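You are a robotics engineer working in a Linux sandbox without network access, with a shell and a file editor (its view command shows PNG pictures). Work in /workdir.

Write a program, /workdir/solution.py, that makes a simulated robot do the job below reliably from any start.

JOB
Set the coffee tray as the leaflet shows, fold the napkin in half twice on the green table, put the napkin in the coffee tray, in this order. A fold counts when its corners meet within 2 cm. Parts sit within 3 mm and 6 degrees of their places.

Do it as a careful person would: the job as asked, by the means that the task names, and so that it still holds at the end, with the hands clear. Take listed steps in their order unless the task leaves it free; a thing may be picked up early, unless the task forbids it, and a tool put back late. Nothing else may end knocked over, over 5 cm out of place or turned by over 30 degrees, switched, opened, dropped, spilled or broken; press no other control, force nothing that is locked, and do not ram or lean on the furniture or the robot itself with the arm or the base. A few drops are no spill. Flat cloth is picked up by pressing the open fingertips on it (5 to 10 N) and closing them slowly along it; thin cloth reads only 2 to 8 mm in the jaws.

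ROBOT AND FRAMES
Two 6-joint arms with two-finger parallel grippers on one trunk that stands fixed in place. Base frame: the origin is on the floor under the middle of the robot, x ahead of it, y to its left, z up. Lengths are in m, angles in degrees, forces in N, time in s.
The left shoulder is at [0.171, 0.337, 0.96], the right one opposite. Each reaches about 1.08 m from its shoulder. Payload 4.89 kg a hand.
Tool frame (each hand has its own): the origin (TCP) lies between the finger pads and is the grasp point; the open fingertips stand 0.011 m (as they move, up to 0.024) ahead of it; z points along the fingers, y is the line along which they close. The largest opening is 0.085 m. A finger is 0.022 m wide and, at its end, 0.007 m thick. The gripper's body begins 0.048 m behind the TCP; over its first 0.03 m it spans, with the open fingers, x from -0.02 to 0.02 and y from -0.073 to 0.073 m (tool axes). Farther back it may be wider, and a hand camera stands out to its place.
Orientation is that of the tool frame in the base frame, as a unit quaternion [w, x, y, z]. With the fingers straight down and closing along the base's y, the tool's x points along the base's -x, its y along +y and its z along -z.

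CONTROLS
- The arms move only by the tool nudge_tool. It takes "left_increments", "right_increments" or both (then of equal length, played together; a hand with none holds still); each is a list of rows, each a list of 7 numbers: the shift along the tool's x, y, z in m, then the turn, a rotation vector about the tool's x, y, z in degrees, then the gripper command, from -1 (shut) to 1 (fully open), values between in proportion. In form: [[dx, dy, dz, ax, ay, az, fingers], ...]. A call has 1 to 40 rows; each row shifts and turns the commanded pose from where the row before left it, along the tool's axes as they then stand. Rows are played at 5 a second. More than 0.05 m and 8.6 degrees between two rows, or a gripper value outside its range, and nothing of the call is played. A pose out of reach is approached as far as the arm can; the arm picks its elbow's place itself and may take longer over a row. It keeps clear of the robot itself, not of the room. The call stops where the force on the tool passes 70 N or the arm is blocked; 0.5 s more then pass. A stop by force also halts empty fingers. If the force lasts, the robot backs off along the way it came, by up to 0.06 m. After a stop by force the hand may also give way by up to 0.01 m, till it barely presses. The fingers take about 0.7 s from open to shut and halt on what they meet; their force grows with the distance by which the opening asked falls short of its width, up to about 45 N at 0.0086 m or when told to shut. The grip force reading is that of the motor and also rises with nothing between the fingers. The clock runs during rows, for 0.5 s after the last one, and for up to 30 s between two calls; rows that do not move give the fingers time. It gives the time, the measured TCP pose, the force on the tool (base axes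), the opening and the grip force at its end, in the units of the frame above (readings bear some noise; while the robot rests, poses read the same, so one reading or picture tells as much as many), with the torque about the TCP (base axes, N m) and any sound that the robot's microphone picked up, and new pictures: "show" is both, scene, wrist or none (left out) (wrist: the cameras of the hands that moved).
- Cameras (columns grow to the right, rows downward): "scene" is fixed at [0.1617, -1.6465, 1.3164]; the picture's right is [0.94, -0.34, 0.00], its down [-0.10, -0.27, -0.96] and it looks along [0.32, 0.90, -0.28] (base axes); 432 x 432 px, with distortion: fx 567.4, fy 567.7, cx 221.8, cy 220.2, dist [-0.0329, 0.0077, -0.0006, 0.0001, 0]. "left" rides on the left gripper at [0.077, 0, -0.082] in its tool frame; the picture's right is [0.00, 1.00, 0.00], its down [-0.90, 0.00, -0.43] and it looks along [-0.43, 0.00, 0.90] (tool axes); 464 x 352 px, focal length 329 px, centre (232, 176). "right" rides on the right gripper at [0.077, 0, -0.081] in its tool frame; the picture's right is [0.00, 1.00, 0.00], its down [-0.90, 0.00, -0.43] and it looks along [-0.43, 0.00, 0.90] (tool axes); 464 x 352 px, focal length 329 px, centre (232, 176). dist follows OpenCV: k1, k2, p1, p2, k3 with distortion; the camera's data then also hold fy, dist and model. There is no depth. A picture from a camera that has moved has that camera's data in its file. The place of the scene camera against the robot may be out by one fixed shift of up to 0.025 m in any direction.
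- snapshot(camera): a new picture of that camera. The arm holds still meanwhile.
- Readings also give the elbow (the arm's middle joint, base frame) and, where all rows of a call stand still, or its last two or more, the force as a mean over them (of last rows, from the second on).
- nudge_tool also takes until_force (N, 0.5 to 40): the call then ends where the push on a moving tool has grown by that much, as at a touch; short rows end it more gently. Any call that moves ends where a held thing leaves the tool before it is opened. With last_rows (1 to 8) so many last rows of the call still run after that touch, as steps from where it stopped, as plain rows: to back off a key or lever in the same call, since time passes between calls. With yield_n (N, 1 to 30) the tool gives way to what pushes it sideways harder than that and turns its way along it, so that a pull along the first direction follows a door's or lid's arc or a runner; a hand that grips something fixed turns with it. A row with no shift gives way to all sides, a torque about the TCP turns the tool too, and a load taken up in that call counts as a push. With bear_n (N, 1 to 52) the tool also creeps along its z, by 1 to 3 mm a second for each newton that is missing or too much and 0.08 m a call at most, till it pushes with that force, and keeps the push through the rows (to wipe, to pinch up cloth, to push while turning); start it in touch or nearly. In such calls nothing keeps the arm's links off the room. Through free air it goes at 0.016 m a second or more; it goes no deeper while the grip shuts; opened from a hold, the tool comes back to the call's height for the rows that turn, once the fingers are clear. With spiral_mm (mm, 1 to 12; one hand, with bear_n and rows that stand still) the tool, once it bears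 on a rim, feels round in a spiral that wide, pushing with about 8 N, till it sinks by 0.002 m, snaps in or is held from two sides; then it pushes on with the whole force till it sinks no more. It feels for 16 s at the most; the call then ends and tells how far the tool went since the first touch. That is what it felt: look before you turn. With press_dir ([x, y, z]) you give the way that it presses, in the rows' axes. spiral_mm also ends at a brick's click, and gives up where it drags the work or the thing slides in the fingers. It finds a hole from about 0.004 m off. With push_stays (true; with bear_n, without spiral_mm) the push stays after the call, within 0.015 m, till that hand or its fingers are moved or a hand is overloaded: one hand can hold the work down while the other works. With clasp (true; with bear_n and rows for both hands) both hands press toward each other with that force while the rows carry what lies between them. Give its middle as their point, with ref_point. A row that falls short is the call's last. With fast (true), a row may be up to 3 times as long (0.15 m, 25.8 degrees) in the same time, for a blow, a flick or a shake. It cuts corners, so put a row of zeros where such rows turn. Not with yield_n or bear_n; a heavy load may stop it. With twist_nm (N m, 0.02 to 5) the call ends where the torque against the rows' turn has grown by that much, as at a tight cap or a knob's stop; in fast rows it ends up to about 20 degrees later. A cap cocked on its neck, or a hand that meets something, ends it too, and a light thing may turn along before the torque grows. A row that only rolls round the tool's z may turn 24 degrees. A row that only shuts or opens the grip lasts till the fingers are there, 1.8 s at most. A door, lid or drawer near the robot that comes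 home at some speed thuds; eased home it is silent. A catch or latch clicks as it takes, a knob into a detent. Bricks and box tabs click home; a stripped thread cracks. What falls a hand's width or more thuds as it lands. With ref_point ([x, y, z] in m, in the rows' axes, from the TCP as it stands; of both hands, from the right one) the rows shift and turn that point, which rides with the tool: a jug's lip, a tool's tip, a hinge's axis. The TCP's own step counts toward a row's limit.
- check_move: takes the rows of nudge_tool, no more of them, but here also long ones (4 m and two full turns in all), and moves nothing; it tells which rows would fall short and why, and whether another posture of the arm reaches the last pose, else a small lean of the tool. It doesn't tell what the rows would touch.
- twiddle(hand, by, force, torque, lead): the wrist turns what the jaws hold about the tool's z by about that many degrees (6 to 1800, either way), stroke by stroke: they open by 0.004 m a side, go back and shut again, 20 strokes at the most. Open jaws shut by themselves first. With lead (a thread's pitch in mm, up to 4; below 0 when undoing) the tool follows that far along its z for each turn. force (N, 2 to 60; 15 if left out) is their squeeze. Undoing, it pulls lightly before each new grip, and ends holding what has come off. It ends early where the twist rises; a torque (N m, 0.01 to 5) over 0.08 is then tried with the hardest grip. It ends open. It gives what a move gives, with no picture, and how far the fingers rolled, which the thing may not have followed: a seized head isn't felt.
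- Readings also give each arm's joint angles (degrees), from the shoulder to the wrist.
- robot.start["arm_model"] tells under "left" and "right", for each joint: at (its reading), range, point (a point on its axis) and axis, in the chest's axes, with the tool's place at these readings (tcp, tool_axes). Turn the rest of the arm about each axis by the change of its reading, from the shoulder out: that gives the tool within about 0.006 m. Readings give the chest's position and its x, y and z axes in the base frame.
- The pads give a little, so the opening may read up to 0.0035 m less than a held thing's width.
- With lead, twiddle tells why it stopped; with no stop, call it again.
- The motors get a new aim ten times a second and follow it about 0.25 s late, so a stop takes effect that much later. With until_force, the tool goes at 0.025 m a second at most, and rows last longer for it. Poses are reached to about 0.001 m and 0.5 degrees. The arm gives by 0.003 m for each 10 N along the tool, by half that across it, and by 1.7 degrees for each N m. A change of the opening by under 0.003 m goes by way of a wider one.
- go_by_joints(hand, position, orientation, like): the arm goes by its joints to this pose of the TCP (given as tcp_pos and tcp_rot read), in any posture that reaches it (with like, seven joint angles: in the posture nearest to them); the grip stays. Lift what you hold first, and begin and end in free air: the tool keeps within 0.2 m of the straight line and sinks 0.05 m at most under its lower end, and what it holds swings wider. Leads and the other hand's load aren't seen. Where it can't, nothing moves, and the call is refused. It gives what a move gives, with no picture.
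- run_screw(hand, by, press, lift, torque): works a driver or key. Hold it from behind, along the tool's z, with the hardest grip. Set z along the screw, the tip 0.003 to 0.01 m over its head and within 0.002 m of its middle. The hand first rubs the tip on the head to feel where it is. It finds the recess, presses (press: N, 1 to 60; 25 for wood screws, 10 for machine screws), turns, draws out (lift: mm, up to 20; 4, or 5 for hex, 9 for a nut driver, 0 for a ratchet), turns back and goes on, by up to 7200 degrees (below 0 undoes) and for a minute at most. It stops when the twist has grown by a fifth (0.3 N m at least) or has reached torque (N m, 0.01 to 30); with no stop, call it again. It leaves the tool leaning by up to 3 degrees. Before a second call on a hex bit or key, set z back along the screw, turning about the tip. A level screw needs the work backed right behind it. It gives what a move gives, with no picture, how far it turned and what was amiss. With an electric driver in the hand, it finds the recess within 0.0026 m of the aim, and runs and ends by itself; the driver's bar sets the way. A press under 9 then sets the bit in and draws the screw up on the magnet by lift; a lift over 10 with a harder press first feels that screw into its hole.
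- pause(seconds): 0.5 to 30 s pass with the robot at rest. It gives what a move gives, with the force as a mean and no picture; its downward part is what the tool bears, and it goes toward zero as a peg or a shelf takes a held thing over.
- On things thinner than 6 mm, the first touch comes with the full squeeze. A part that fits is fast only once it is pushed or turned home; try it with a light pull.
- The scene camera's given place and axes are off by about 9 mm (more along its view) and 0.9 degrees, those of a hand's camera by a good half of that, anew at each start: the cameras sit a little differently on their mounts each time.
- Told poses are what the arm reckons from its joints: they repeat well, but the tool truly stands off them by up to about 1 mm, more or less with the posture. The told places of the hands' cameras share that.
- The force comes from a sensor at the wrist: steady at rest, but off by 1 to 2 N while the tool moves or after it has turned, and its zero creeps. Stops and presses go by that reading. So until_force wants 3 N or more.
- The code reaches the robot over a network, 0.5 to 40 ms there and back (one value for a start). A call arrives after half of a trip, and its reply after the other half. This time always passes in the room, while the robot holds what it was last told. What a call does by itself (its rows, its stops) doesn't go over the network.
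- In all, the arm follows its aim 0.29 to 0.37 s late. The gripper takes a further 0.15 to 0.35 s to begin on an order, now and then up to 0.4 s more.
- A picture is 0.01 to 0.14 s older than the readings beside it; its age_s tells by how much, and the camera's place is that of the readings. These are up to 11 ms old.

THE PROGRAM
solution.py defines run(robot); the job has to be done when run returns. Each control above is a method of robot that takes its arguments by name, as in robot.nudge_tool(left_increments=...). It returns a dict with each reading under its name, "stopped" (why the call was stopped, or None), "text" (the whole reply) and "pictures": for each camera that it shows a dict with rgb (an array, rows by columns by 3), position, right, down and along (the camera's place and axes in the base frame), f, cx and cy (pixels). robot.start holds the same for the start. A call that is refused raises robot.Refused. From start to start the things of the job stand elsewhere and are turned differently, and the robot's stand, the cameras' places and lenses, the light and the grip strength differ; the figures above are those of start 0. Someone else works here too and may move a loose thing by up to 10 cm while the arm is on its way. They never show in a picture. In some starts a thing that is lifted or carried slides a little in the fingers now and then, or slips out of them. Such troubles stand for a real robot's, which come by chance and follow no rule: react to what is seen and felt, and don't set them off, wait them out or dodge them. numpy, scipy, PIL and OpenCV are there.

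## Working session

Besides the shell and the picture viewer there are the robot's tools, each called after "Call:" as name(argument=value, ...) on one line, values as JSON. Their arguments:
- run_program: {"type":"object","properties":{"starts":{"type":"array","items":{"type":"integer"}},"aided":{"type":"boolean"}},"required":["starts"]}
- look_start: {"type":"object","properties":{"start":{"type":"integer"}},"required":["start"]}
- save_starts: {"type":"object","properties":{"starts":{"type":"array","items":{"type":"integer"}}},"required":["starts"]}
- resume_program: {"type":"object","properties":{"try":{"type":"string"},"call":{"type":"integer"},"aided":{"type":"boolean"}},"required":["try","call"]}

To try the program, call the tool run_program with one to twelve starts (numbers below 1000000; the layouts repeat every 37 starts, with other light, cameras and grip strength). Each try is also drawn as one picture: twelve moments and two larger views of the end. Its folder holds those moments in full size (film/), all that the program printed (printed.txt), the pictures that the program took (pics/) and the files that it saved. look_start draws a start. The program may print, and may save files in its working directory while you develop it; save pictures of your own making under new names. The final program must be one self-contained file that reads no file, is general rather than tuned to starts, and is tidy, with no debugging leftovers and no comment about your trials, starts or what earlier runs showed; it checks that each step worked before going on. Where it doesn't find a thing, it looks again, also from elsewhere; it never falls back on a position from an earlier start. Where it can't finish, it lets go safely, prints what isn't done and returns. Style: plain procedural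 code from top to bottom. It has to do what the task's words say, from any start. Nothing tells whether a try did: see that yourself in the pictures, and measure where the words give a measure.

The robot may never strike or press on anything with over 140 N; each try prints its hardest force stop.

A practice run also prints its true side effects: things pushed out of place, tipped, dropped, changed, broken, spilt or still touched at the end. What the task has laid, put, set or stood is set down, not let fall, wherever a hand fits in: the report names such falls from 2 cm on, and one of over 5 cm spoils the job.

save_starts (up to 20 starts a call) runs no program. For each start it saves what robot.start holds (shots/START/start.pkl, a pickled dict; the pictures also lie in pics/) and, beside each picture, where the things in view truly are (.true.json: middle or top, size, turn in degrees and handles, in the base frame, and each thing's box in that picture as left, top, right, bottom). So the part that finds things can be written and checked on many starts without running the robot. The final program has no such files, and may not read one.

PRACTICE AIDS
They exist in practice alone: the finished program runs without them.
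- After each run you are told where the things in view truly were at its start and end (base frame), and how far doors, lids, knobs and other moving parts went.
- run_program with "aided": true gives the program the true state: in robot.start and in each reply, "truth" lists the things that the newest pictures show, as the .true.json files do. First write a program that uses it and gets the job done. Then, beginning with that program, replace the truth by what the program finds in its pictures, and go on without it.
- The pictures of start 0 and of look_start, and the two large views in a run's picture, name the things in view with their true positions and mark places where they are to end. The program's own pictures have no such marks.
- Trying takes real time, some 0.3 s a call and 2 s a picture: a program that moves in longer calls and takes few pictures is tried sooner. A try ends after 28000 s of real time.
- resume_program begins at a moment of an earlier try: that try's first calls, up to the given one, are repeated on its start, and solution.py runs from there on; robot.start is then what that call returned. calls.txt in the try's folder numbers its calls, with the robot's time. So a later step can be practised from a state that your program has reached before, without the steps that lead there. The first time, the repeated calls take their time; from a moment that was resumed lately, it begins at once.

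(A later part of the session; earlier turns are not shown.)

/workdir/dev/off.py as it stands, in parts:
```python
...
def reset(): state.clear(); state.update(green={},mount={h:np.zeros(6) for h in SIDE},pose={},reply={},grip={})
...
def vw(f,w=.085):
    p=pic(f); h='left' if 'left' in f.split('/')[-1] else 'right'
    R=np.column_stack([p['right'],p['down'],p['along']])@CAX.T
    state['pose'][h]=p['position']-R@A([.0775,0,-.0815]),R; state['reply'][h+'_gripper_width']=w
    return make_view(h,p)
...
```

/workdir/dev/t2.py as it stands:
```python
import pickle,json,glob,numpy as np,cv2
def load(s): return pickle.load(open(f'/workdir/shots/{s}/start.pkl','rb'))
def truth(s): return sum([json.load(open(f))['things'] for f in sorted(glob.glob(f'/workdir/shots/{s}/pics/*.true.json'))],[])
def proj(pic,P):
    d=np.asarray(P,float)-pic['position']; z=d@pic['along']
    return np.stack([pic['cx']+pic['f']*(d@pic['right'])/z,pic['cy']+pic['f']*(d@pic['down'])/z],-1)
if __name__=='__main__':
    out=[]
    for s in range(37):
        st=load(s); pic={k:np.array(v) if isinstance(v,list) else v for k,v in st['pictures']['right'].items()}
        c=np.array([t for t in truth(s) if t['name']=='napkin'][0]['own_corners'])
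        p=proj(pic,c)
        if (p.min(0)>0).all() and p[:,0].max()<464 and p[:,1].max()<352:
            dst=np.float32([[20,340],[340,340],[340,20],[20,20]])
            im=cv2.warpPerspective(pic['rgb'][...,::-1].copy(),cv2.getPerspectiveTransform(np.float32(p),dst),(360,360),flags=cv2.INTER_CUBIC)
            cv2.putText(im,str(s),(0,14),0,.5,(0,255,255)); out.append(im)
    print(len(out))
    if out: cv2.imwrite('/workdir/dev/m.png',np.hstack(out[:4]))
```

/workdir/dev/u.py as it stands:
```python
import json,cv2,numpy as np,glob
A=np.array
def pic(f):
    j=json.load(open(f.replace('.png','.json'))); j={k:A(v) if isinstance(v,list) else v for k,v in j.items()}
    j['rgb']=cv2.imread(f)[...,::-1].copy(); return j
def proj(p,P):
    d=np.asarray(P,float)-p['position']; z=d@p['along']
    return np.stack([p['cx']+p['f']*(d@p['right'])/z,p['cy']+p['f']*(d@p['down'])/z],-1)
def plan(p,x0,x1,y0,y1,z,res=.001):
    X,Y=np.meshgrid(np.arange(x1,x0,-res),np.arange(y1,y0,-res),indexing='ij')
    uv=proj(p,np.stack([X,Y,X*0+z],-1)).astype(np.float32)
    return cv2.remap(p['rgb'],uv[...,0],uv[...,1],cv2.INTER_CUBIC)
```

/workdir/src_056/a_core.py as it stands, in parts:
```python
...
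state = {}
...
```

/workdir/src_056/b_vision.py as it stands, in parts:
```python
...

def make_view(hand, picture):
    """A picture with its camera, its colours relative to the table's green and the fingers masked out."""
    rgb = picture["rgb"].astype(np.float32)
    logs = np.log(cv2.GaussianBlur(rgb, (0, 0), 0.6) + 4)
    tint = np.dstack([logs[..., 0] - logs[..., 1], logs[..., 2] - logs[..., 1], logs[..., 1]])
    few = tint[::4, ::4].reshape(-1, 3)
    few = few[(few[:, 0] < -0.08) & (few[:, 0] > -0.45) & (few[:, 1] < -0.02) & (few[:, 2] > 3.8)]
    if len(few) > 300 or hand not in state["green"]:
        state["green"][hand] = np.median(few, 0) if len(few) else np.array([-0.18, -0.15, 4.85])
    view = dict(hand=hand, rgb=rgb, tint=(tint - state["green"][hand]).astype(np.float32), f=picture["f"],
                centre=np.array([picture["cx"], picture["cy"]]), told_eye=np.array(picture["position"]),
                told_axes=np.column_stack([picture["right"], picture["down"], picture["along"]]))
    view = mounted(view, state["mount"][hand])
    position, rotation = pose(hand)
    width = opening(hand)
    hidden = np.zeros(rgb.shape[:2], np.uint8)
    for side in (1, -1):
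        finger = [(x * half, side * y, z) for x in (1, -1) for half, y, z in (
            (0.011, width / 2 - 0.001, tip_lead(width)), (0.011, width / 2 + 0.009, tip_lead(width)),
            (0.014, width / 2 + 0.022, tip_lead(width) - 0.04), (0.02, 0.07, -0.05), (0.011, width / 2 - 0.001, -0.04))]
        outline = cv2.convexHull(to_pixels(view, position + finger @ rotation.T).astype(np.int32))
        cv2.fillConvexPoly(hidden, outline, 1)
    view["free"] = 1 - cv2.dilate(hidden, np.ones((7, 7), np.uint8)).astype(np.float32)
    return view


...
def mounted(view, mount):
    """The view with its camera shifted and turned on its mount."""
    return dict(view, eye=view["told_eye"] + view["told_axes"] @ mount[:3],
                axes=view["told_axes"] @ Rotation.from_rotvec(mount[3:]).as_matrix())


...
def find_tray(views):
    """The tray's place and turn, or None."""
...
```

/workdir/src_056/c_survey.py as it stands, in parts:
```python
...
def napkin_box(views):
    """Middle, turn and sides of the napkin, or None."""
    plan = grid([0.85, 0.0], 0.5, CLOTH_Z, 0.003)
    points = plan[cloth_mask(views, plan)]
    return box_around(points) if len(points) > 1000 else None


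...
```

View /workdir/dev/m.png

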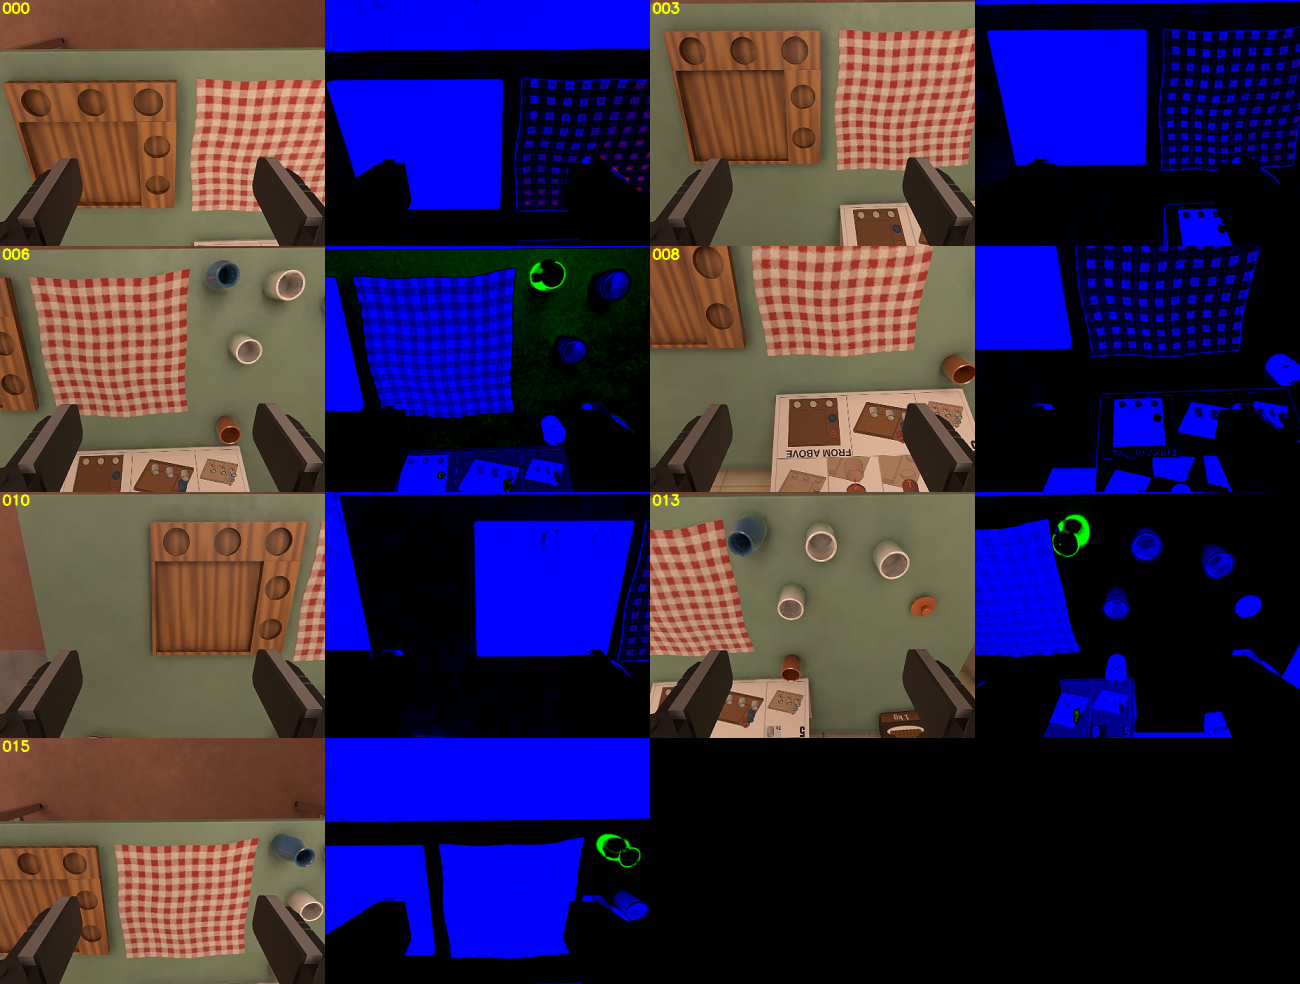

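```bash
cd /workdir && cat > dev/t61.py <<'E'
exec(open('/workdir/dev/off.py').read())
import glob,os
from PIL import Image
def stats(f):
    rgb=np.array(Image.open(f).convert('RGB')).astype(np.float32)
    logs=np.log(cv2.GaussianBlur(rgb,(0,0),.6)+4)
    return np.dstack([logs[...,0]-logs[...,1],logs[...,2]-logs[...,1],logs[...,1]])
seen=set(); rows=[]
for run in sorted(glob.glob('runs/*_start*'))[::-1]:
    s=int(run.split('start')[-1])
    if s in seen or not os.path.exists(run+'/pics/000_right.png'): continue
    fs={h:[f for f in sorted(glob.glob(run+'/pics/*_%s.png'%h)) if '/000_' not in f] for h in ('left','right')}
    if not fs['right']: continue
    seen.add(s)
    for h in fs:
        if not fs[h]: continue
        few=stats(fs[h][0])[::4,::4].reshape(-1,3)
        sel=few[(few[:,0]+few[:,1]<-.15)&(few[:,2]>3.5)]
        m=np.median(sel,0); rows.append([s,h=='left',len(sel),*m,np.percentile(sel[:,0],10),np.percentile(sel[:,0],90)])
R=np.array(rows); print(len(R))
for k,n in ((2,'n'),(3,'red'),(4,'blue'),(5,'light')): print(n,np.percentile(R[:,k],[0,2,10,50,90,98,100]))
print('sum',np.percentile(R[:,3]+R[:,4],[0,2,10,50,90,98,100]))
print(R[np.argsort(R[:,3])][[0,1,2,3,-6,-5,-4,-3,-2,-1]])
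print(R[np.argsort(R[:,4])][[0,1,2,3,-4,-3,-2,-1]])
E
python dev/t61.py; ls shots | wc -l
```

```text
172
n [2331.   2855.12 3286.9  4246.   5130.3  5604.3  8636.  ]
red [-0.2559 -0.2368 -0.2174 -0.1794 -0.1272 -0.0951  0.023 ]
blue [-0.2947 -0.2256 -0.2054 -0.1469 -0.1031 -0.0773 -0.071 ]
light [4.5923 4.6584 4.7386 4.9072 5.0633 5.1386 5.2233]
sum [-0.4038 -0.3772 -0.3549 -0.3249 -0.2904 -0.2706 -0.2593]
[[  33.        0.     4927.       -0.2559   -0.1114    4.8446   -0.2707   -0.0769]
 [ 105.        0.     5232.       -0.2453   -0.0822    4.8266   -0.2578   -0.2225]
 [ 154.        1.     2910.       -0.2417   -0.0786    4.8149   -0.2559   -0.1798]
 [ 216.        0.     5619.       -0.2379   -0.1057    4.9433   -0.2489   -0.2164]
 [ 156.        0.     4478.       -0.1115   -0.2123    4.9034   -0.127    -0.0824]
 [ 208.        0.     4266.       -0.1052   -0.173     4.832    -0.116    -0.0905]
 [ 158.        1.     3841.       -0.0878   -0.2166    4.9553   -0.1056   -0.0656]
 [  13.        1.     4557.       -0.0861   -0.2192    4.9986   -0.0989   -0.07  ]
 [ 208.        1.     3962.       -0.0851   -0.2275    5.0663   -0.0971   -0.0587]
 [ 199.        0.     3666.        0.023    -0.2947    4.6927    0.0094    0.039 ]]
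[[ 199.        0.     3666.        0.023    -0.2947    4.6927    0.0094    0.039 ]
 [  11.        1.     2720.       -0.1454   -0.2308    4.9215   -0.1601    0.3215]
 [   6.        1.     3249.       -0.1743   -0.2295    4.6674   -0.1908    0.0587]
 [ 208.        1.     3962.       -0.0851   -0.2275    5.0663   -0.0971   -0.0587]
 [ 162.        0.     3820.       -0.192    -0.0763    4.9208   -0.2109   -0.1747]
 [ 134.        0.     4292.       -0.2052   -0.0744    4.7766   -0.2241   -0.1825]
 [ 134.        1.     3948.       -0.1924   -0.0742    4.9884   -0.2081   -0.171 ]
 [   0.        0.     4212.       -0.2257   -0.071     4.846    -0.2404   -0.2088]]
37
```

```bash
cd /workdir && cat src/e_cloth.py
```

```text
# -------------------------------------------------------------- the napkin

def cloth_corners(views, middle, from_x=0.0):
    """Corners of the cloth that lies about a place, beyond `from_x`: near left, near right, far right, far left.

    A corner that is hidden or out of view is NaN.
    """
    plan = grid(middle, 0.25, CLOTH_Z, 0.001)
    mask = cloth_mask(views, plan) & (plan[..., 0] > max(from_x, state["edge"] + 0.004))
    if mask.sum() < 3000:
        return None
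    contours = cv2.findContours(mask.astype(np.uint8), cv2.RETR_EXTERNAL, cv2.CHAIN_APPROX_NONE)[0]
    columns, rows = max(contours, key=len)[:, 0].T
    rim = plan[rows, columns, :2]
    middle, yaw, sides = box_around(rim)
    axes = turn(EZ, yaw)[:2, :2]
    corners = []
    for signs in np.array([(-1, 1), (-1, -1), (1, -1), (1, 1)]):
        inward = sides / 2 - (rim - middle) @ axes * signs
        inward = inward[(inward < np.minimum(0.08, sides / 2 + 0.01)).all(1)]
        if not len(inward):
            return None
        tip = inward[inward.sum(1).argmin()]
        lines = []
        for k in (0, 1):
            side = inward[inward[:, 1 - k] - tip[1 - k] > abs(inward[:, k] - tip[k]) + 0.004]
            lines.append(np.polyfit(side[:, 1 - k], side[:, k], 1) if len(side) > 15 else (0, tip[k]))
        meeting = np.linalg.solve([[1, -lines[0][0]], [-lines[1][0], 1]], [lines[0][1], lines[1][1]])
        corner = at_height(middle + axes @ ((sides / 2 - meeting) * signs), CLOTH_Z)
        corners.append(corner if mosaic(views, "red", corner + 0.006 * RING[None])[1].min() > 0.5 else corner * np.nan)
    return np.array(corners)


def cloth_sides(corners):
    """Lengths of the near, right, far and left sides."""
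    return norm(corners - np.roll(corners, -1, 0), 1)


def is_spread(corners):
    return abs(cloth_sides(corners) - NAPKIN).max() < 0.025


def is_strip(corners):
    return abs(cloth_sides(corners) - [NAPKIN, NAPKIN / 2] * 2).max() < 0.025


def is_square(corners):
    return abs(cloth_sides(corners) - NAPKIN / 2).max() < 0.025


def look_at_cloth(middle, distance, wanted):
    """The cloth's corners, looked for again from farther off and from aside until `wanted` agrees with them."""
    hand = "right" if middle[1] < 0.1 else "left"
    park(OTHER[hand])
    views = []
    for farther, yaw in ((0, 0), (0.1, 0), (0, 40)):
        views.append(look_at(hand, at_height(middle, CLOTH_Z) + 0.02 * EX, distance + farther, -SIDE[hand] * yaw, -20))
        corners = cloth_corners(views, middle)
        dbg_cloth(corners)  #DBG
        if corners is not None and not np.isnan(corners).any() and wanted(corners):
            return corners
        box = napkin_box(views)
        middle = middle if box is None else box[0]
    return None


def move_cloth(stops, **options):
    """Move with the napkin in the fingers, and see that they still hold it."""
    move(stops, **options)
    if min(opening(hand) for hand in stops) < 0.0007:
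        raise RuntimeError("the napkin slipped from the fingers")


def shifted(hands, shift, width=None):
    return {hand: [(pose(hand)[0] + shift, None, width)] for hand in hands}


def pinching(point, rotation):
    """The stop that puts the shut fingertips at a point."""
    return point - rotation[:, 2] * tip_lead(0), rotation, 0


def joined(stops):
    """One list of stops for each hand from a series of single stops."""
    stops = list(stops)
    return {hand: [stop[hand][0] for stop in stops] for hand in stops[0]}


def release(hands, width, away):
    move(shifted(hands, 0, width), rows=2, hold=2)
    move(shifted(hands, away), step=0.01)
    move(shifted(hands, EZ * 0.09))


def slide_cloth(start, end, yaw, turned):
    """Bear on the cloth with the open fingertips and slide it over the table, turning it as it goes."""
    rotations = [downward(yaw), downward(yaw + 1.015 * turned)]
    spans = {hand: max(stretch(hand, at_height(point, TABLE_Z + 0.02), rotations[0]) for point in (start, end))
             for hand in SIDE}
    hand = "right" if spans["right"] < spans["left"] + 0.1 else "left"
    touching = tips_at(at_height(start, TABLE_Z + 0.008), rotations[0], 0.08)
    park(OTHER[hand])
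    move({hand: way_to(hand, touching + EZ * 0.052, rotations[0], 0.08)}, hold=1)
    force = bearing(hand, 6)
    move({hand: [(touching, None, None)]}, step=0.02, hold=1)
    try_move(shifted([hand], 0), rows=8, bear_n=force)
    dbg("RES bear", pose(hand)[0], state["reply"][hand + "_ft_force"])  #DBG
    move({hand: [(at_height(end, pose(hand)[0][2]), rotations[1], None)]}, step=0.01, swing=5, hold=2)
    move(shifted([hand], EZ * 0.06), step=0.02)


def close_along(hand, force):
    """Shut the fingers slowly while they bear on the cloth; its shifting may stop a call, which then goes on."""
    for _ in range(4):
        state["grip"][hand] = min(PINCH, opening(hand))
        rows = max(1, round(state["grip"][hand] / 0.005))
        if not try_move(shifted([hand], 0, 0), rows=rows, hold=1, bear_n=force):
            return


def pinch_up():
    """Press the open fingertips on flat cloth and close them slowly along it; tell whether both hands hold it."""
    empty, low = list(SIDE), TABLE_Z + 0.005 + tip_lead(PINCH)
    for press in (6, 8, 9):
        forces = {hand: bearing(hand, press) for hand in empty}
        move({hand: [(at_height(pose(hand)[0], low), None, None)] for hand in empty}, step=0.02, hold=1)
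        for hand in empty:
            try_move(shifted([hand], 0), rows=5, bear_n=forces[hand])
        for hand in empty:
            close_along(hand, forces[hand])
        try_move(shifted(empty, EZ * 0.0025, 0), hold=3)
        try_move(shifted(empty, EZ * 0.012, 0), step=0.003, hold=1)
        dbg("RES pinch", [opening(hand) for hand in SIDE])  #DBG
        empty = [hand for hand in SIDE if opening(hand) <= 0.001]
        if not empty:
            return True
        move(shifted(empty, 0, PINCH), rows=4, hold=1)
    return False


def take_by_sides():
    """Pinch up the middle of both side edges, after drawing the napkin nearer if they are out of reach."""
    middle = at_height(state["napkin"][0], CLOTH_Z)
    for _ in range(5):
        corners = look_at_cloth(middle, 0.48, is_spread)
        if corners is None:
            raise RuntimeError("the napkin does not lie spread out")
        middle, ends = corners.mean(0), {"left": corners[[0, 3]].mean(0), "right": corners[[1, 2]].mean(0)}
        yaw = heading(ends["left"] - ends["right"])
        spots = {hand: at_height(ends[hand] - SIDE[hand] * 0.015 * direction(yaw), TRAVEL_Z + 0.02) for hand in SIDE}
        excess = max(stretch(hand, spot, downward()) for hand, spot in spots.items()) - REACH
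        if excess > 0:
            slide_cloth(middle - EX * 0.08, middle - EX * (0.1 + excess), 0, 0)
            middle = middle - EX * (0.02 + excess)
            continue
        for hand in sorted(spots, key=lambda hand: norm(pose(hand)[0] - middle)):
            move({hand: way_to(hand, spots[hand], downward(yaw - 90 + SIDE[hand] * 90), PINCH)}, hold=1)
        again = cloth_corners([look(hand) for hand in SIDE], middle)
        dbg_cloth(again)  #DBG
        if again is None or (norm(again - corners, 1) < 0.012).sum() < 2:
            continue
        if pinch_up():
            return
        move(shifted(SIDE, 0, PINCH), rows=4)
        move(shifted(SIDE, EZ * 0.12))
    raise RuntimeError("the napkin could not be pinched up")


def first_fold():
    """Lift the napkin by its side edges till its halves hang together, and lay it down toward the robot."""
    take_by_sides()
    left, right = (pose(hand)[0] for hand in SIDE)
    y = max((left[1] + right[1]) / 2, state["tray"][1] + TRAY_HALF[1] + 0.18)
    crease = np.array([min(state["edge"] + 0.1, 0.71), y, TABLE_Z + 0.012])

    def held(ahead, up, pitch):
        return {hand: [pinching(crease + [ahead, side * norm(left - right) / 2, up],
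                                turn(EY, pitch) @ downward(side * 90))] for hand, side in SIDE.items()}

    move_cloth(shifted(SIDE, EZ * 0.12, 0), step=0.02)
    move_cloth(held(0.18, 0.178, -10), step=0.02, swing=5, hold=4)
    dbg_rel("free", at_height(crease + [.18, 0, 0], .74))  #DBG
    move_cloth(held(0.18, 0.153, -10), step=0.012, hold=2)
    move_cloth(joined(held(0.17 * share, 0.128 * share, 15 * share - 25) for share in np.linspace(1, 0, 19)),
               step=0.012, hold=1)
    release(SIDE, 0.025, np.array([-0.025, 0, 0.05]))
    strip = look_at_cloth(crease + EX * NAPKIN / 4, 0.36, is_strip)
    if strip is None:
        raise RuntimeError("the first fold did not come out even")
    return strip


def quarter_turn(corners, goal):
    """Give the folded cloth a quarter turn to the left while sliding its middle to a goal."""
    yaw = heading(corners[0] + corners[3] - corners[1] - corners[2]) - 90
    slide_cloth(corners.mean(0), goal, yaw - 45 * is_square(corners), 90 - yaw)


def bring_to_edge(corners, length, y):
    """Turn the folded cloth to the left and slide it till its near end juts over the table's edge."""
    goal = np.array([state["edge"] - OVERHANG + length / 2, y, CLOTH_Z])
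    quarter_turn(corners, goal - EX * 0.002)
    for _ in range(4):
        corners = look_at_cloth(goal + EX * 0.02, 0.36, lambda found: abs(cloth_sides(found)[2] - NAPKIN / 2) < 0.03)
        if corners is None:
            break
        far = corners[2:].mean(0)
        yaw = heading(corners[2] + corners[3] - corners[0] - corners[1])
        middle = far - direction(yaw) * length / 2
        dbg("RES at edge", _mm(middle - goal), round(yaw, 1))  #DBG
        if abs(middle[0] - goal[0]) < 0.006 and abs(middle[1] - y) < 0.015 and abs(yaw) < (3 if length > 0.2 else 6):
            return corners
        slide_cloth(middle, goal + EX * 0.003, yaw + 90 * (length > 0.2), -yaw)
    raise RuntimeError("the folded napkin could not be slid to the table's edge")


def upper_side(rotation):
    return rotation[:, 1] * np.sign(rotation[2, 1])


def clamp_at_edge(jaws):
    """Close the jaws on cloth that droops over the table's edge; `jaws` holds each hand's y and rotation.

    The lower finger rises straight up along the edge, so that it lifts the cloth and does not fold it under.
    """
    def lower_tip(back, z, width):
        return {hand: [(np.array([state["edge"] - back, y, z]) + upper_side(rotation) * width / 2
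                        - rotation[:, 2] * tip_lead(width), rotation, width)] for hand, (y, rotation) in jaws.items()}

    below = TABLE_Z - 0.036
    for hand, (stop,) in lower_tip(0.07, TABLE_Z + 0.08, 0.08).items():
        move({hand: way_to(hand, *stop)})
    move(lower_tip(0.07, below, 0.08), step=0.025)
    move(lower_tip(0.011, below, 0.08), step=0.015, hold=1)
    widths = np.linspace(0.076, 0, 20)
    backs = np.interp(widths, [0, 0.024, 0.08], [SHORT, 0.009, 0.011])
    heights = np.interp(widths, [0, 0.024, 0.08], [TABLE_Z + 0.004, TABLE_Z + 0.002, below])
    move(joined(map(lower_tip, backs, heights, widths)), hold=4)
    dbg("RES clamp", [opening(hand) for hand in jaws], [state["reply"][hand + "_ft_force"] for hand in jaws])  #DBG
    if min(opening(hand) for hand in jaws) < 0.001:
        raise RuntimeError("the napkin's edge was missed")


def jaw(hand, pitch):
    """Jaws that close across the strip's end, splayed outward so that both hands fit side by side."""
    return turn(EY, pitch) @ turn(EX, -SIDE[hand] * 16) @ downward(-SIDE[hand] * 90)


def second_fold(strip):
    """Turn the strip to point away from the robot, take its near end in both hands and lay it on the far end."""
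    y = max(state["tray"][1] + TRAY_HALF[1] + 0.2, -0.02)
    corners = bring_to_edge(strip, NAPKIN, y)
    edge = state["edge"]
    ys = {"left": corners[0, 1] - 0.022, "right": corners[0, 1] - 0.128}
    clamp_at_edge({hand: (ys[hand], jaw(hand, -58)) for hand in SIDE})

    def tips(hand, x, z, pitch, aside=0.0):
        return pinching(np.array([x, ys[hand] + aside, z]), jaw(hand, pitch))

    radius, apex = NAPKIN / 2 - OVERHANG + SHORT, edge + 0.03
    rise = [(edge - 0.005, TABLE_Z + 0.03, -55), (apex - 0.045, TABLE_Z + 0.9 * radius, -25),
            (apex, TABLE_Z + radius + 0.012, -5)]
    move_cloth({hand: [tips(hand, *stop) for stop in rise] for hand in SIDE}, step=0.012, swing=5, hold=2)
    far = cloth_corners([look(hand) for hand in SIDE], np.array([apex + 0.1, y]), apex + 0.08)
    dbg_cloth(far)  #DBG
    if far is None or np.isnan(far[3]).any():
        raise RuntimeError("the strip's far end was not seen")
    end, aside = far[3, 0] - OVERHANG - 0.008, corners[3, 1] - corners[0, 1] - CREEP
    for pitch in (15, 10, 5, 0, -5):
        if all(stretch(hand, *tips(hand, end + 0.03, TABLE_Z + 0.05, pitch, aside)[:2]) < REACH for hand in SIDE):
            break
    dbg("RES apex", "held", 0.021, "end", end, "aside", aside, "pitch", pitch)  #DBG
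    spans = {"left": end - apex, "right": end - apex + SPRING_BACK}
    arc = {hand: [] for hand in SIDE}
    for hand, share in product(SIDE, np.arange(1, 13) / 12):
        ahead, up = np.sin(share * np.pi / 2), np.cos(share * np.pi / 2)
        bulge = 0.7 + 0.3 / (ahead + up)
        x, z = apex + spans[hand] * bulge * ahead, TABLE_Z + 0.017 + (radius - 0.005) * bulge * up
        arc[hand].append(tips(hand, x, z, -5 + (pitch + 5) * share, aside * share))
    move_cloth(arc, hold=2)
    release(SIDE, 0.018, np.array([0.024, 0, 0.032]))
    square = look_at_cloth(np.array([end + OVERHANG - NAPKIN / 4, y]), 0.32, is_square)
    if square is None:
        raise RuntimeError("the second fold did not come out even")
    return square


def lay_in_tray(square):
    """Turn the folded napkin's loose ends to the robot, take it by them, let it hang and lay it into the recess."""
    halfway = square.mean(0) - EX * 0.03
    quarter_turn(square, halfway)
    square = look_at_cloth(halfway, 0.32, is_square)
    if square is None:
        raise RuntimeError("the folded napkin did not turn evenly")
    look_at_tray()
    corners = bring_to_edge(square, SQUARE, state["tray"][1] + TRAY_HALF[1] + 0.15)
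    free = corners[2:, 0].mean() - state["edge"] + SHORT
    park("left")
    clamp_at_edge({"right": (corners[:2, 1].mean() - 0.015, downward(0, 70) @ turn(EZ, 90))})
    start = pose("right")[0] + pose("right")[1][:, 2] * tip_lead(0)

    def tips(point, yaw, tilt):
        return pinching(point, downward(yaw, tilt) @ turn(EZ, 90))

    quarter = np.radians(np.linspace(5, 90, 16))
    move_cloth({"right": [tips(start + [0.7 * free * (1 - np.cos(angle)), 0, (free + 0.02) * np.sin(angle)],
                               0, 70 - 50 * angle / quarter[-1]) for angle in quarter]})
    move_cloth(shifted(["right"], EZ * 0.11), step=0.025, hold=2)

    def over_recess(before, up, tilt):
        return tips(in_tray(RECESS + [0.009, before - 0.053], TRAY_FLOOR_Z + up), 90 + state["tray"][2], tilt)

    move_cloth({"right": [over_recess(0.135, 0.24, 20)]}, step=0.025, swing=5, hold=3)
    dbg_truth("hang")  #DBG
    move_cloth({"right": [over_recess(0.135, free + 0.005, 20)]}, step=0.02, hold=2)
    # The cloth is drawn taut and a little past its place, so that its corners land pointing outward.
    sweep = [(0.085, free - 0.012, 35), (0.03, 0.085, 55), (-0.004, 0.052, 60), (-0.008, 0.035, 55), (0, 0.011, 47)]
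    move_cloth({"right": [over_recess(*stop) for stop in sweep]}, step=0.009, hold=1)
    dbg_truth("laid")  #DBG
    rotation = pose("right")[1]
    move(shifted(["right"], upper_side(rotation) * 0.008, 0.02), rows=3)
    release(["right"], 0.02, -rotation[:, 2] * 0.05)
```

```bash
cd /workdir && cat > dev/t62.py <<'E'
import glob,os,numpy as np,cv2
from PIL import Image
np.set_printoptions(precision=3,suppress=True,linewidth=200)
def stats(f):
    rgb=np.array(Image.open(f).convert('RGB')).astype(np.float32)
    logs=np.log(cv2.GaussianBlur(rgb,(0,0),.6)+4)
    return np.dstack([logs[...,0]-logs[...,1],logs[...,2]-logs[...,1],logs[...,1]])[::4,::4].reshape(-1,3)
rows=[];names=[]
for run in sorted(glob.glob('runs/05[056]_start*')):
    if '199' in run: continue
    for f in sorted(glob.glob(run+'/pics/*.png')):
        if 'scene' in f or '/000_' in f: continue
        few=stats(f)
        a=few[(few[:, 0] < -0.08) & (few[:, 0] > -0.45) & (few[:, 1] < -0.02) & (few[:, 2] > 3.8)]
        b=few[(few[:,0]+few[:,1]<-.18)&(few[:,2]>3.8)]
        if len(a)>300 and len(b)>300: d=np.median(a,0)-np.median(b,0)
        else: d=np.zeros(3)
        rows.append([len(a),len(b),*d]); names.append(f)
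R=np.array(rows); print(len(R))
print('disagree on count',((R[:,0]>300)!=(R[:,1]>300)).sum())
for i in np.where((R[:,0]>300)!=(R[:,1]>300))[0][:15]: print(names[i],R[i])
for k in (2,3,4):
    print(k,np.percentile(R[:,k],[0,1,50,99,100]))
    for i in np.argsort(-abs(R[:,k]))[:4]: print('  ',names[i],R[i])
E
python dev/t62.py; sed -n 298,316p runs/056_start212/calls.txt; cat src/a_core.py
```

```text
2492
disagree on count 0
2 [-0.487 -0.006 -0.     0.001  0.005]
   runs/050_start159/pics/139_right.png [ 698.    1833.      -0.487    0.325    0.387]
   runs/050_start152/pics/141_right.png [ 363.    1553.      -0.465    0.337    0.36 ]
   runs/050_start152/pics/193_right.png [1157.    2672.      -0.43     0.304    0.233]
   runs/056_start205/pics/087_right.png [ 568.    1121.      -0.097    0.064    0.094]
3 [-0.024 -0.003  0.     0.007  0.337]
   runs/050_start152/pics/141_right.png [ 363.    1553.      -0.465    0.337    0.36 ]
   runs/050_start159/pics/139_right.png [ 698.    1833.      -0.487    0.325    0.387]
   runs/050_start152/pics/193_right.png [1157.    2672.      -0.43     0.304    0.233]
   runs/056_start205/pics/087_right.png [ 568.    1121.      -0.097    0.064    0.094]
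4 [-0.096 -0.003  0.003  0.095  0.425]
   runs/056_start205/pics/156_right.png [1528.    2592.      -0.003    0.002    0.425]
   runs/050_start159/pics/139_right.png [ 698.    1833.      -0.487    0.325    0.387]
   runs/056_start205/pics/159_right.png [ 322.    1109.      -0.032    0.016    0.374]
   runs/050_start152/pics/141_right.png [ 363.    1553.      -0.465    0.337    0.36 ]
298 610.4 s nudge_tool
299 612.7 s nudge_tool
300 614.4 s nudge_tool
301 615.7 s nudge_tool
302 619.2 s nudge_tool
303 622.3 s nudge_tool
304 622.3 s snapshot
305 624.9 s nudge_tool
306 626.4 s nudge_tool
307 629.4 s nudge_tool
308 634.0 s nudge_tool
309 635.2 s nudge_tool
310 636.3 s nudge_tool
311 638.8 s nudge_tool
312 638.8 s snapshot
313 641.2 s nudge_tool
314 641.2 s snapshot
315 645.0 s nudge_tool
316 646.5 s nudge_tool
"""Set the coffee tray, fold the napkin twice and lay it in the tray.

Everything is found with the hand cameras, which are first calibrated on the napkin's checks. The right hand sets the
parts in the leaflet's order; the left hand passes it those that are out of its reach. Both hands fold the napkin, and
the right hand lays it in the tray's recess. `run`, at the end of this file, lists the steps.

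Lengths are in metres and angles in degrees, in the robot's base frame.
"""
from itertools import product

import cv2
import numpy as np
from scipy.optimize import least_squares
from scipy.spatial.transform import Rotation

EX, EY, EZ = np.eye(3)
RING = np.array([(np.cos(angle), np.sin(angle), 0) for angle in np.radians(np.arange(0, 360, 5))])

# The robot. REACH is the longest span from shoulder to wrist that is asked of an arm.
SIDE = {"left": 1, "right": -1}
OTHER = {"left": "right", "right": "left"}
SHOULDER = {hand: np.array([0.06, 0.42 * side, 0.96]) for hand, side in SIDE.items()}
WRIST_LENGTH = 0.242
OPEN = 0.085
REACH = 0.80
CAMERA_PLACE = np.array([0.077, 0.0, -0.082])
CAMERA_ALONG = np.array([-0.43, 0.0, 0.903])
TILTS = {"right": (0, 7, 14, 21), "left": (0, 7, 14, 21, 28, 35, 42)}

# Heights over the floor.
TABLE_Z = 0.74
CLOTH_Z = 0.7412
TRAY_FLOOR_Z = 0.746
TRAY_TOP_Z = 0.758
TRAVEL_Z = 0.89

# The tray in its own frame.
TRAY_HALF = np.array([0.138, 0.143])
RECESS = np.array([0.031, -0.031])
RECESS_HALF = np.array([0.098, 0.103])
POCKET_RADIUS = 0.025

# The leaflet's steps: the part, its place in the tray and the height of its foot there.
LEAFLET = [
    ("sugar pot", (0.075, 0.108), TRAY_FLOOR_Z),
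    ("lid", (0.075, 0.108), TRAY_FLOOR_Z + 0.039),
    ("carafe", (-0.015, 0.108), TRAY_FLOOR_Z),
    ("beaker", (-0.103, 0.0947), TRAY_FLOOR_Z),
    ("beaker", (-0.103, 0.0), TRAY_FLOOR_Z),
    ("beaker", (-0.103, -0.0947), TRAY_FLOOR_Z),
]

# Each part: its colour, its height and the radius of its top; the width and height of the hold, and how far
# the fingertips reach past it; the opening at which the fingertips bear on its top.
PARTS = {
    "sugar pot": dict(colour="clay", height=0.0455, mouth=0.024, width=0.048, hold=0.034, past=0.012, press=0.036),
    "lid": dict(colour="clay", height=0.030, mouth=0.008, width=0.017, hold=0.024, past=0.006, press=0.0),
    "carafe": dict(colour="blue", height=0.0855, mouth=0.0175, width=0.048, hold=0.037, past=0.010, press=0.022),
    "beaker": dict(colour="white", height=0.0555, mouth=0.024, width=0.048, hold=0.038, past=0.015, press=0.036),
}
PART_RADIUS = 0.0245
CARAFE_OUTLINE = [(0.0, 0.024), (0.045, 0.024), (0.072, 0.0155), (0.0855, 0.0175)]

# How clearly a part must show in a picture, from 0 to 1, to count as found.
CLEAR = 0.62

# The napkin's side, spread and folded twice; the opening from which it is pinched up; how far it is slid over the
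# table's edge to be taken there, and how far short of that edge the fingertips close; how far the creased side
# springs back when it is folded over, and how far the top layer creeps outward as it settles.
NAPKIN = 0.303
SQUARE = 0.145
PINCH = 0.046
OVERHANG = 0.025
SHORT = 0.004
SPRING_BACK = 0.007
CREEP = 0.004

# The robot's newest readings and what has been found and done so far; filled by `run`.
state = {}


# ---------------------------------------------------------------- geometry

def norm(vector, axis=None):
    return np.linalg.norm(vector, axis=axis)


def unit(vectors):
    return vectors / np.maximum(norm(vectors, -1)[..., None], 1e-9)


def turn(axis, degrees):
    return Rotation.from_rotvec(np.radians(degrees) * np.asarray(axis, float)).as_matrix()


def heading(vector):
    return np.degrees(np.arctan2(vector[1], vector[0]))


def direction(degrees):
    return turn(EZ, degrees)[:, 0]


def at_height(point, z):
    return np.array([point[0], point[1], z])


def downward(yaw=0.0, tilt=0.0):
    """Fingers down, leaning toward the heading `yaw`; the camera sits behind them."""
    return turn(EZ, yaw) @ turn(EY, 180 - tilt)


def tip_lead(opening):
    """How far the fingertips stand ahead of the TCP."""
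    return float(np.interp(opening, [0.02, 0.04, 0.06, OPEN], [0.024, 0.0222, 0.0187, 0.011]))


def tips_at(point, rotation, width):
    """The TCP's place when the lowest edge of the fingertips is at this point."""
    return point - rotation[:, 2] * tip_lead(width) + 0.011 * rotation[:, 0] * np.clip(20 * rotation[2, 0], -1, 1)


def from_shoulder(hand, point):
    return heading(np.asarray(point)[:2] - SHOULDER[hand][:2])


def arm_heading(hand, position, rotation):
    """Where the arm's first joint points in a pose."""
    wrist = position - WRIST_LENGTH * rotation[:, 2] - SHOULDER[hand]
    return heading(wrist) + SIDE[hand] * np.degrees(np.arcsin(0.134 / max(norm(wrist[:2]), 0.135)))


def stretch(hand, position, rotation):
    """The span from shoulder to wrist that a pose asks of the arm."""
    outward = direction(arm_heading(hand, position, rotation))
    link = unit(np.cross(rotation[:, 2], np.cross(EZ, outward)))
    joint = position - WRIST_LENGTH * rotation[:, 2] - 0.1 * link - SHOULDER[hand]
    return np.hypot(joint @ outward, joint[2])


def yaw_of(hand, position, rotation):
    """The hand's heading in a pose, counted within the half turn that the wrist has to either side."""
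    middle = arm_heading(hand, position, rotation)
    return middle + (heading(rotation[:, 2] * abs(rotation[2, 0]) - rotation[:, 0]) - middle + 180) % 360 - 180


def in_tray(place, z, tray=None):
    x, y, yaw = state["tray"] if tray is None else tray
    return np.array([x, y, 0]) + turn(EZ, yaw) @ at_height(place, z)


def outside(points, middle, yaw, half):
    """How far points lie outside a turned rectangle; below zero inside it."""
    return (abs((points[..., :2] - middle[:2]) @ turn(EZ, yaw)[:2, :2]) - half).max(-1)


def off_tray(points):
    return outside(points, state["tray"], state["tray"][2], TRAY_HALF)


def on_ground(points):
    """The feet of parts that would stand at these points: on the table, on the tray or in the next place to fill."""
    in_recess = outside(points, in_tray(RECESS, 0), state["tray"][2], RECESS_HALF) < -0.015
    z = np.where(in_recess, TRAY_FLOOR_Z, np.where(off_tray(points) < 0, TRAY_TOP_Z, TABLE_Z))
    for _, place, level in LEAFLET[len(state["placed"]):][:1]:
        z = np.where(norm((points - in_tray(place, 0))[..., :2], -1) < 0.006, level, z)
    return np.concatenate([points[..., :2], z[..., None]], -1)


# ------------------------------------------------------------------ motion

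def pose(hand):
    return state["pose"][hand]


def opening(hand):
    return state["reply"][hand + "_gripper_width"]


def bearing(hand, force):
    """The reading at which a hand that is now in free air will bear with this force; the sensor's zero shifts."""
    return float(np.clip(force + state["reply"][hand + "_ft_force"][2], 1, 52))


def take_reply(reply, asked):
    """Keep the newest readings and an estimate of each hand's commanded pose."""
    state["reply"] = reply
    for hand in SIDE:
        position = np.array(reply[hand + "_tcp_pos"], float)
        rotation = Rotation.from_quat(np.roll(reply[hand + "_tcp_rot"], -1)).as_matrix()
        if hand in asked and not reply["stopped"]:
            shift = position - asked[hand][0]
            twist = Rotation.from_matrix(asked[hand][1].T @ rotation).as_rotvec()
            if norm(shift) < 0.0015 and norm(twist) < 0.012:
                position = asked[hand][0] + 0.35 * shift
                rotation = asked[hand][1] @ Rotation.from_rotvec(0.35 * twist).as_matrix()
        state["pose"][hand] = position, rotation


def play(paths, **options):
    """Run each hand through its list of (position, rotation, opening); tell why it stopped, if it did."""
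    length = len(next(iter(paths.values())))
    for first in range(0, length, 38):
        rows, asked = {}, {}
        for hand, path in paths.items():
            position, rotation = pose(hand)
            rows[hand + "_increments"] = []
            for goal, aim, width in path[first:first + 38]:
                rows[hand + "_increments"].append([
                    *(rotation.T @ (goal - position)).tolist(),
                    *Rotation.from_matrix(rotation.T @ aim).as_rotvec(degrees=True).tolist(),
                    float(np.clip(2 * width / OPEN - 1, -1, 1))])
                position, rotation = goal, aim
            asked[hand] = position, rotation
            state["grip"][hand] = width
        take_reply(state["robot"].nudge_tool(**rows, **options), asked)
        dbg_call(asked, options)  #DBG
        if state["reply"]["stopped"]:
            return state["reply"]["stopped"]
        if not options and any(norm(pose(hand)[0] - asked[hand][0]) > 0.015 for hand in paths):
            return "out of reach"
    return None


def line(start, end, count):
    """`count` even steps from one (position, rotation, opening) to another."""
    twist = Rotation.from_matrix(start[1].T @ end[1]).as_rotvec()
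    return [(start[0] + (end[0] - start[0]) * t, start[1] @ Rotation.from_rotvec(twist * t).as_matrix(),
             start[2] + (end[2] - start[2]) * t) for t in np.arange(1, count + 1) / count]


def route(stops, step=0.04, swing=7.5, rows=1, hold=0):
    """Paths for the hands through their lists of stops; None keeps what the stop before had."""
    paths = {hand: [] for hand in stops}
    last = {hand: (*pose(hand), state["grip"][hand]) for hand in stops}
    for goals in zip(*stops.values()):
        goals = {hand: tuple(old if new is None else np.asarray(new, float) for old, new in zip(last[hand], goal))
                 for hand, goal in zip(stops, goals)}
        count = rows
        for hand, goal in goals.items():
            angle = np.degrees(Rotation.from_matrix(last[hand][1].T @ goal[1]).magnitude())
            count = max(count, int(np.ceil(max(norm(goal[0] - last[hand][0]) / step, angle / swing))))
        for hand in stops:
            paths[hand] += line(last[hand], goals[hand], count)
        last = goals
    return {hand: path + path[-1:] * hold for hand, path in paths.items()}


def try_move(stops, step=0.04, swing=7.5, rows=1, hold=0, **options):
    return play(route(stops, step, swing, rows, hold), **options)


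def move(stops, **options):
    """Make a move in full; where it stops only because something has come away from the fingers, it goes on."""
    paths = route(stops, **options)
    for _ in range(6):
        stopped = play(paths)
        if not stopped:
            return
        if "held thing" not in stopped:
            break
        hand, (position, rotation) = next((hand, pose(hand)) for hand in paths)
        reached = np.argmin([norm(goal - position) + 0.05 * norm(aim - rotation) for goal, aim, _ in paths[hand]])
        paths = {hand: path[reached + 1:] or path[-1:] for hand, path in paths.items()}
    raise RuntimeError("a move was cut short: " + stopped)


def way_to(hand, position, rotation, width=None, over=TRAVEL_Z):
    """Stops that lead up over the things on the table, across and down, turning the wrist through its middle."""
    start = pose(hand)[0]
    first, last = (at_height(point, max(over, point[2])) for point in (start, position))
    yaws = yaw_of(hand, *pose(hand)), yaw_of(hand, position, rotation)
    stops = [(first, None, None)] if start[2] < over - 0.002 else []
    if abs(yaws[0] - yaws[1]) > 150:
        stops.append(((first + last) / 2, downward(np.mean(yaws), 10), width))
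    stops.append((last, rotation, width))
    if position[2] < over - 0.002:
        stops.append((position, None, None))
    return stops


def rest_place(hand):
    return np.array([0.5, 0.62 * SIDE[hand], 1.0])


def park(hand):
    if norm(pose(hand)[0] - rest_place(hand)) > 0.02:
        move({hand: way_to(hand, rest_place(hand), downward(), OPEN)}, step=0.048, swing=8.4)
```

```bash
cd /workdir && python - <<'E'
import re
p='src/b_vision.py'; s=open(p).read()
old=s[s.index('def make_view'):s.index('    view = mounted(view, state["mount"][hand])')]
new='''def table_green(hand, tint):
    """The table's colour as this camera shows it; where too little of the table is in view, as it was last seen."""
    few = tint[::4, ::4].reshape(-1, 3)
    few = few[(few[:, 0] + few[:, 1] < -0.18) & (few[:, 2] > 3.8)]
    if len(few) > 300:
        red = state["green"][hand][0] if hand in state["green"] else np.percentile(few[:, 0], 25)
        few = few[abs(few[:, 0] - red) < 0.1]
    if len(few) > 300:
        state["green"][hand] = np.median(few, 0)
    return state["green"].get(hand, np.array([-0.18, -0.15, 4.85]))


def make_view(hand, picture):
    """A picture with its camera, its colours relative to the table's green and the fingers masked out."""
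    rgb = picture["rgb"].astype(np.float32)
    logs = np.log(cv2.GaussianBlur(rgb, (0, 0), 0.6) + 4)
    tint = np.dstack([logs[..., 0] - logs[..., 1], logs[..., 2] - logs[..., 1], logs[..., 1]])
    view = dict(hand=hand, rgb=rgb, tint=(tint - table_green(hand, tint)).astype(np.float32), f=picture["f"],
                centre=np.array([picture["cx"], picture["cy"]]), told_eye=np.array(picture["position"]),
                told_axes=np.column_stack([picture["right"], picture["down"], picture["along"]]))
'''
open(p,'w').write(s.replace(old,new))
E
cat > dev/t62.py <<'E'
exec(open('/workdir/dev/off.py').read())
from PIL import Image
def stats(f):
    rgb=np.array(Image.open(f).convert('RGB')).astype(np.float32)
    logs=np.log(cv2.GaussianBlur(rgb,(0,0),.6)+4)
    return np.dstack([logs[...,0]-logs[...,1],logs[...,2]-logs[...,1],logs[...,1]])
rows=[];names=[]
for run in sorted(glob.glob('runs/05[056]_start*')):
    if '199' in run: continue
    reset(); old={}
    for f in sorted(glob.glob(run+'/pics/*.png')):
        if 'scene' in f or '/000_' in f: continue
        h='left' if 'left' in f.split('/')[-1] else 'right'
        t=stats(f); few=t[::4,::4].reshape(-1,3)
        a=few[(few[:, 0] < -0.08) & (few[:, 0] > -0.45) & (few[:, 1] < -0.02) & (few[:, 2] > 3.8)]
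        if len(a)>300: old[h]=np.median(a,0)
        rows.append([len(a),*(old[h]-table_green(h,t))]); names.append(f)
R=np.array(rows); print(len(R))
for k in (1,2,3):
    print(k,np.percentile(R[:,k],[0,1,50,99,100]))
    for i in np.argsort(-abs(R[:,k]))[:4]: print('  ',names[i],R[i])
reset()
V=[vw('runs/056_start199/pics/%03d_right.png'%n) for n in (3,6)]
print(state['green'],find_tray(V),napkin_box(V))
E
python dev/t62.py; ls dev/*.py | tr '\n' ' '; cat dev/build.py; cat dev/x_cloth.py
```

```text
2492
1 [-0.0103 -0.004   0.      0.0007  0.0013]
   runs/050_start158/pics/265_left.png [993.      -0.0103  -0.0048   0.0273]
   runs/056_start208/pics/207_left.png [3910.       -0.0073    0.0052    0.0608]
   runs/050_start158/pics/163_left.png [4207.       -0.0073   -0.0009    0.0134]
   runs/056_start208/pics/033_left.png [1017.       -0.0067   -0.0255   -0.1238]
2 [-0.0255 -0.0015  0.      0.001   0.0108]
   runs/056_start208/pics/033_left.png [1017.       -0.0067   -0.0255   -0.1238]
   runs/050_start158/pics/033_left.png [1348.       -0.0059   -0.0136   -0.083 ]
   runs/056_start208/pics/031_left.png [1319.       -0.0056   -0.0108   -0.0678]
   runs/056_start208/pics/202_left.png [4874.       -0.0059    0.0108    0.0398]
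3 [-0.1238 -0.0076  0.      0.0116  0.0608]
   runs/056_start208/pics/033_left.png [1017.       -0.0067   -0.0255   -0.1238]
   runs/050_start158/pics/033_left.png [1348.       -0.0059   -0.0136   -0.083 ]
   runs/056_start208/pics/031_left.png [1319.       -0.0056   -0.0108   -0.0678]
   runs/056_start208/pics/207_left.png [3910.       -0.0073    0.0052    0.0608]
{'right': array([ 0.015 , -0.2885,  4.7814], dtype=float32)} [ 0.752 -0.428  0.   ] (array([ 0.7627, -0.1024]), 1.2453644275665283, array([0.3154, 0.3098]))
dev/build.py dev/cal.py dev/cases.py dev/crop.py dev/dbg.py dev/fall.py dev/lib0.py dev/lib1.py dev/lib2.py dev/lib3.py dev/meas.py dev/mont.py dev/off.py dev/pv.py dev/sheet.py dev/sl.py dev/solution_037.py dev/solution_039.py dev/solution_050.py dev/solution_055.py dev/solution_056.py dev/t1.py dev/t10.py dev/t11.py dev/t12.py dev/t13.py dev/t14.py dev/t15.py dev/t16.py dev/t17.py dev/t18.py dev/t19.py dev/t2.py dev/t20.py dev/t21.py dev/t22.py dev/t23.py dev/t3.py dev/t30.py dev/t31.py dev/t32.py dev/t33.py dev/t34.py dev/t35.py dev/t36.py dev/t37.py dev/t38.py dev/t39.py dev/t4.py dev/t40.py dev/t41.py dev/t42.py dev/t5.py dev/t50.py dev/t51.py dev/t52.py dev/t6.py dev/t60.py dev/t61.py dev/t62.py dev/t7.py dev/t8.py dev/t9.py dev/trial.py dev/u.py dev/x_clamp.py dev/x_clamp2.py dev/x_cloth.py dev/x_cyc.py dev/x_drop.py dev/x_fall.py dev/x_fall2.py dev/x_lay.py dev/x_lay3.py dev/x_p151.py dev/x_p154.py dev/x_pinch.py dev/x_slip.py import sys,glob,re
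# build.py [dbg] [extra files]: writes solution.py
dbg='dbg' in sys.argv[1:]
src=''.join(open(f).read() for f in sorted(glob.glob('/workdir/src/*.py')))
if dbg:
    src+=open('/workdir/dev/dbg.py').read()
    for f in sys.argv[2:]: src+='\n'+open(f).read()
else: src=''.join(l for l in src.splitlines(True) if '#DBG' not in l)
open('/workdir/solution.py','w').write(src); compile(src,'solution.py','exec'); print(len(src.splitlines()),'lines')
def run(robot):
    state.update(robot=robot, pose={}, green={}, loose=[], placed=[], grip={hand: OPEN for hand in SIDE}, mount={hand: np.zeros(6) for hand in SIDE})
    take_reply(robot.start, {}); dbg_begin(robot)
    try:
        survey_table()
        lay_in_tray(second_fold(first_fold()))
        look_at_tray(); dbg_truth('in tray')
    except Exception as e:
        import traceback; dbg('RES ERR',repr(e),[l.strip() for l in traceback.format_exc().splitlines() if 'File' in l])
```

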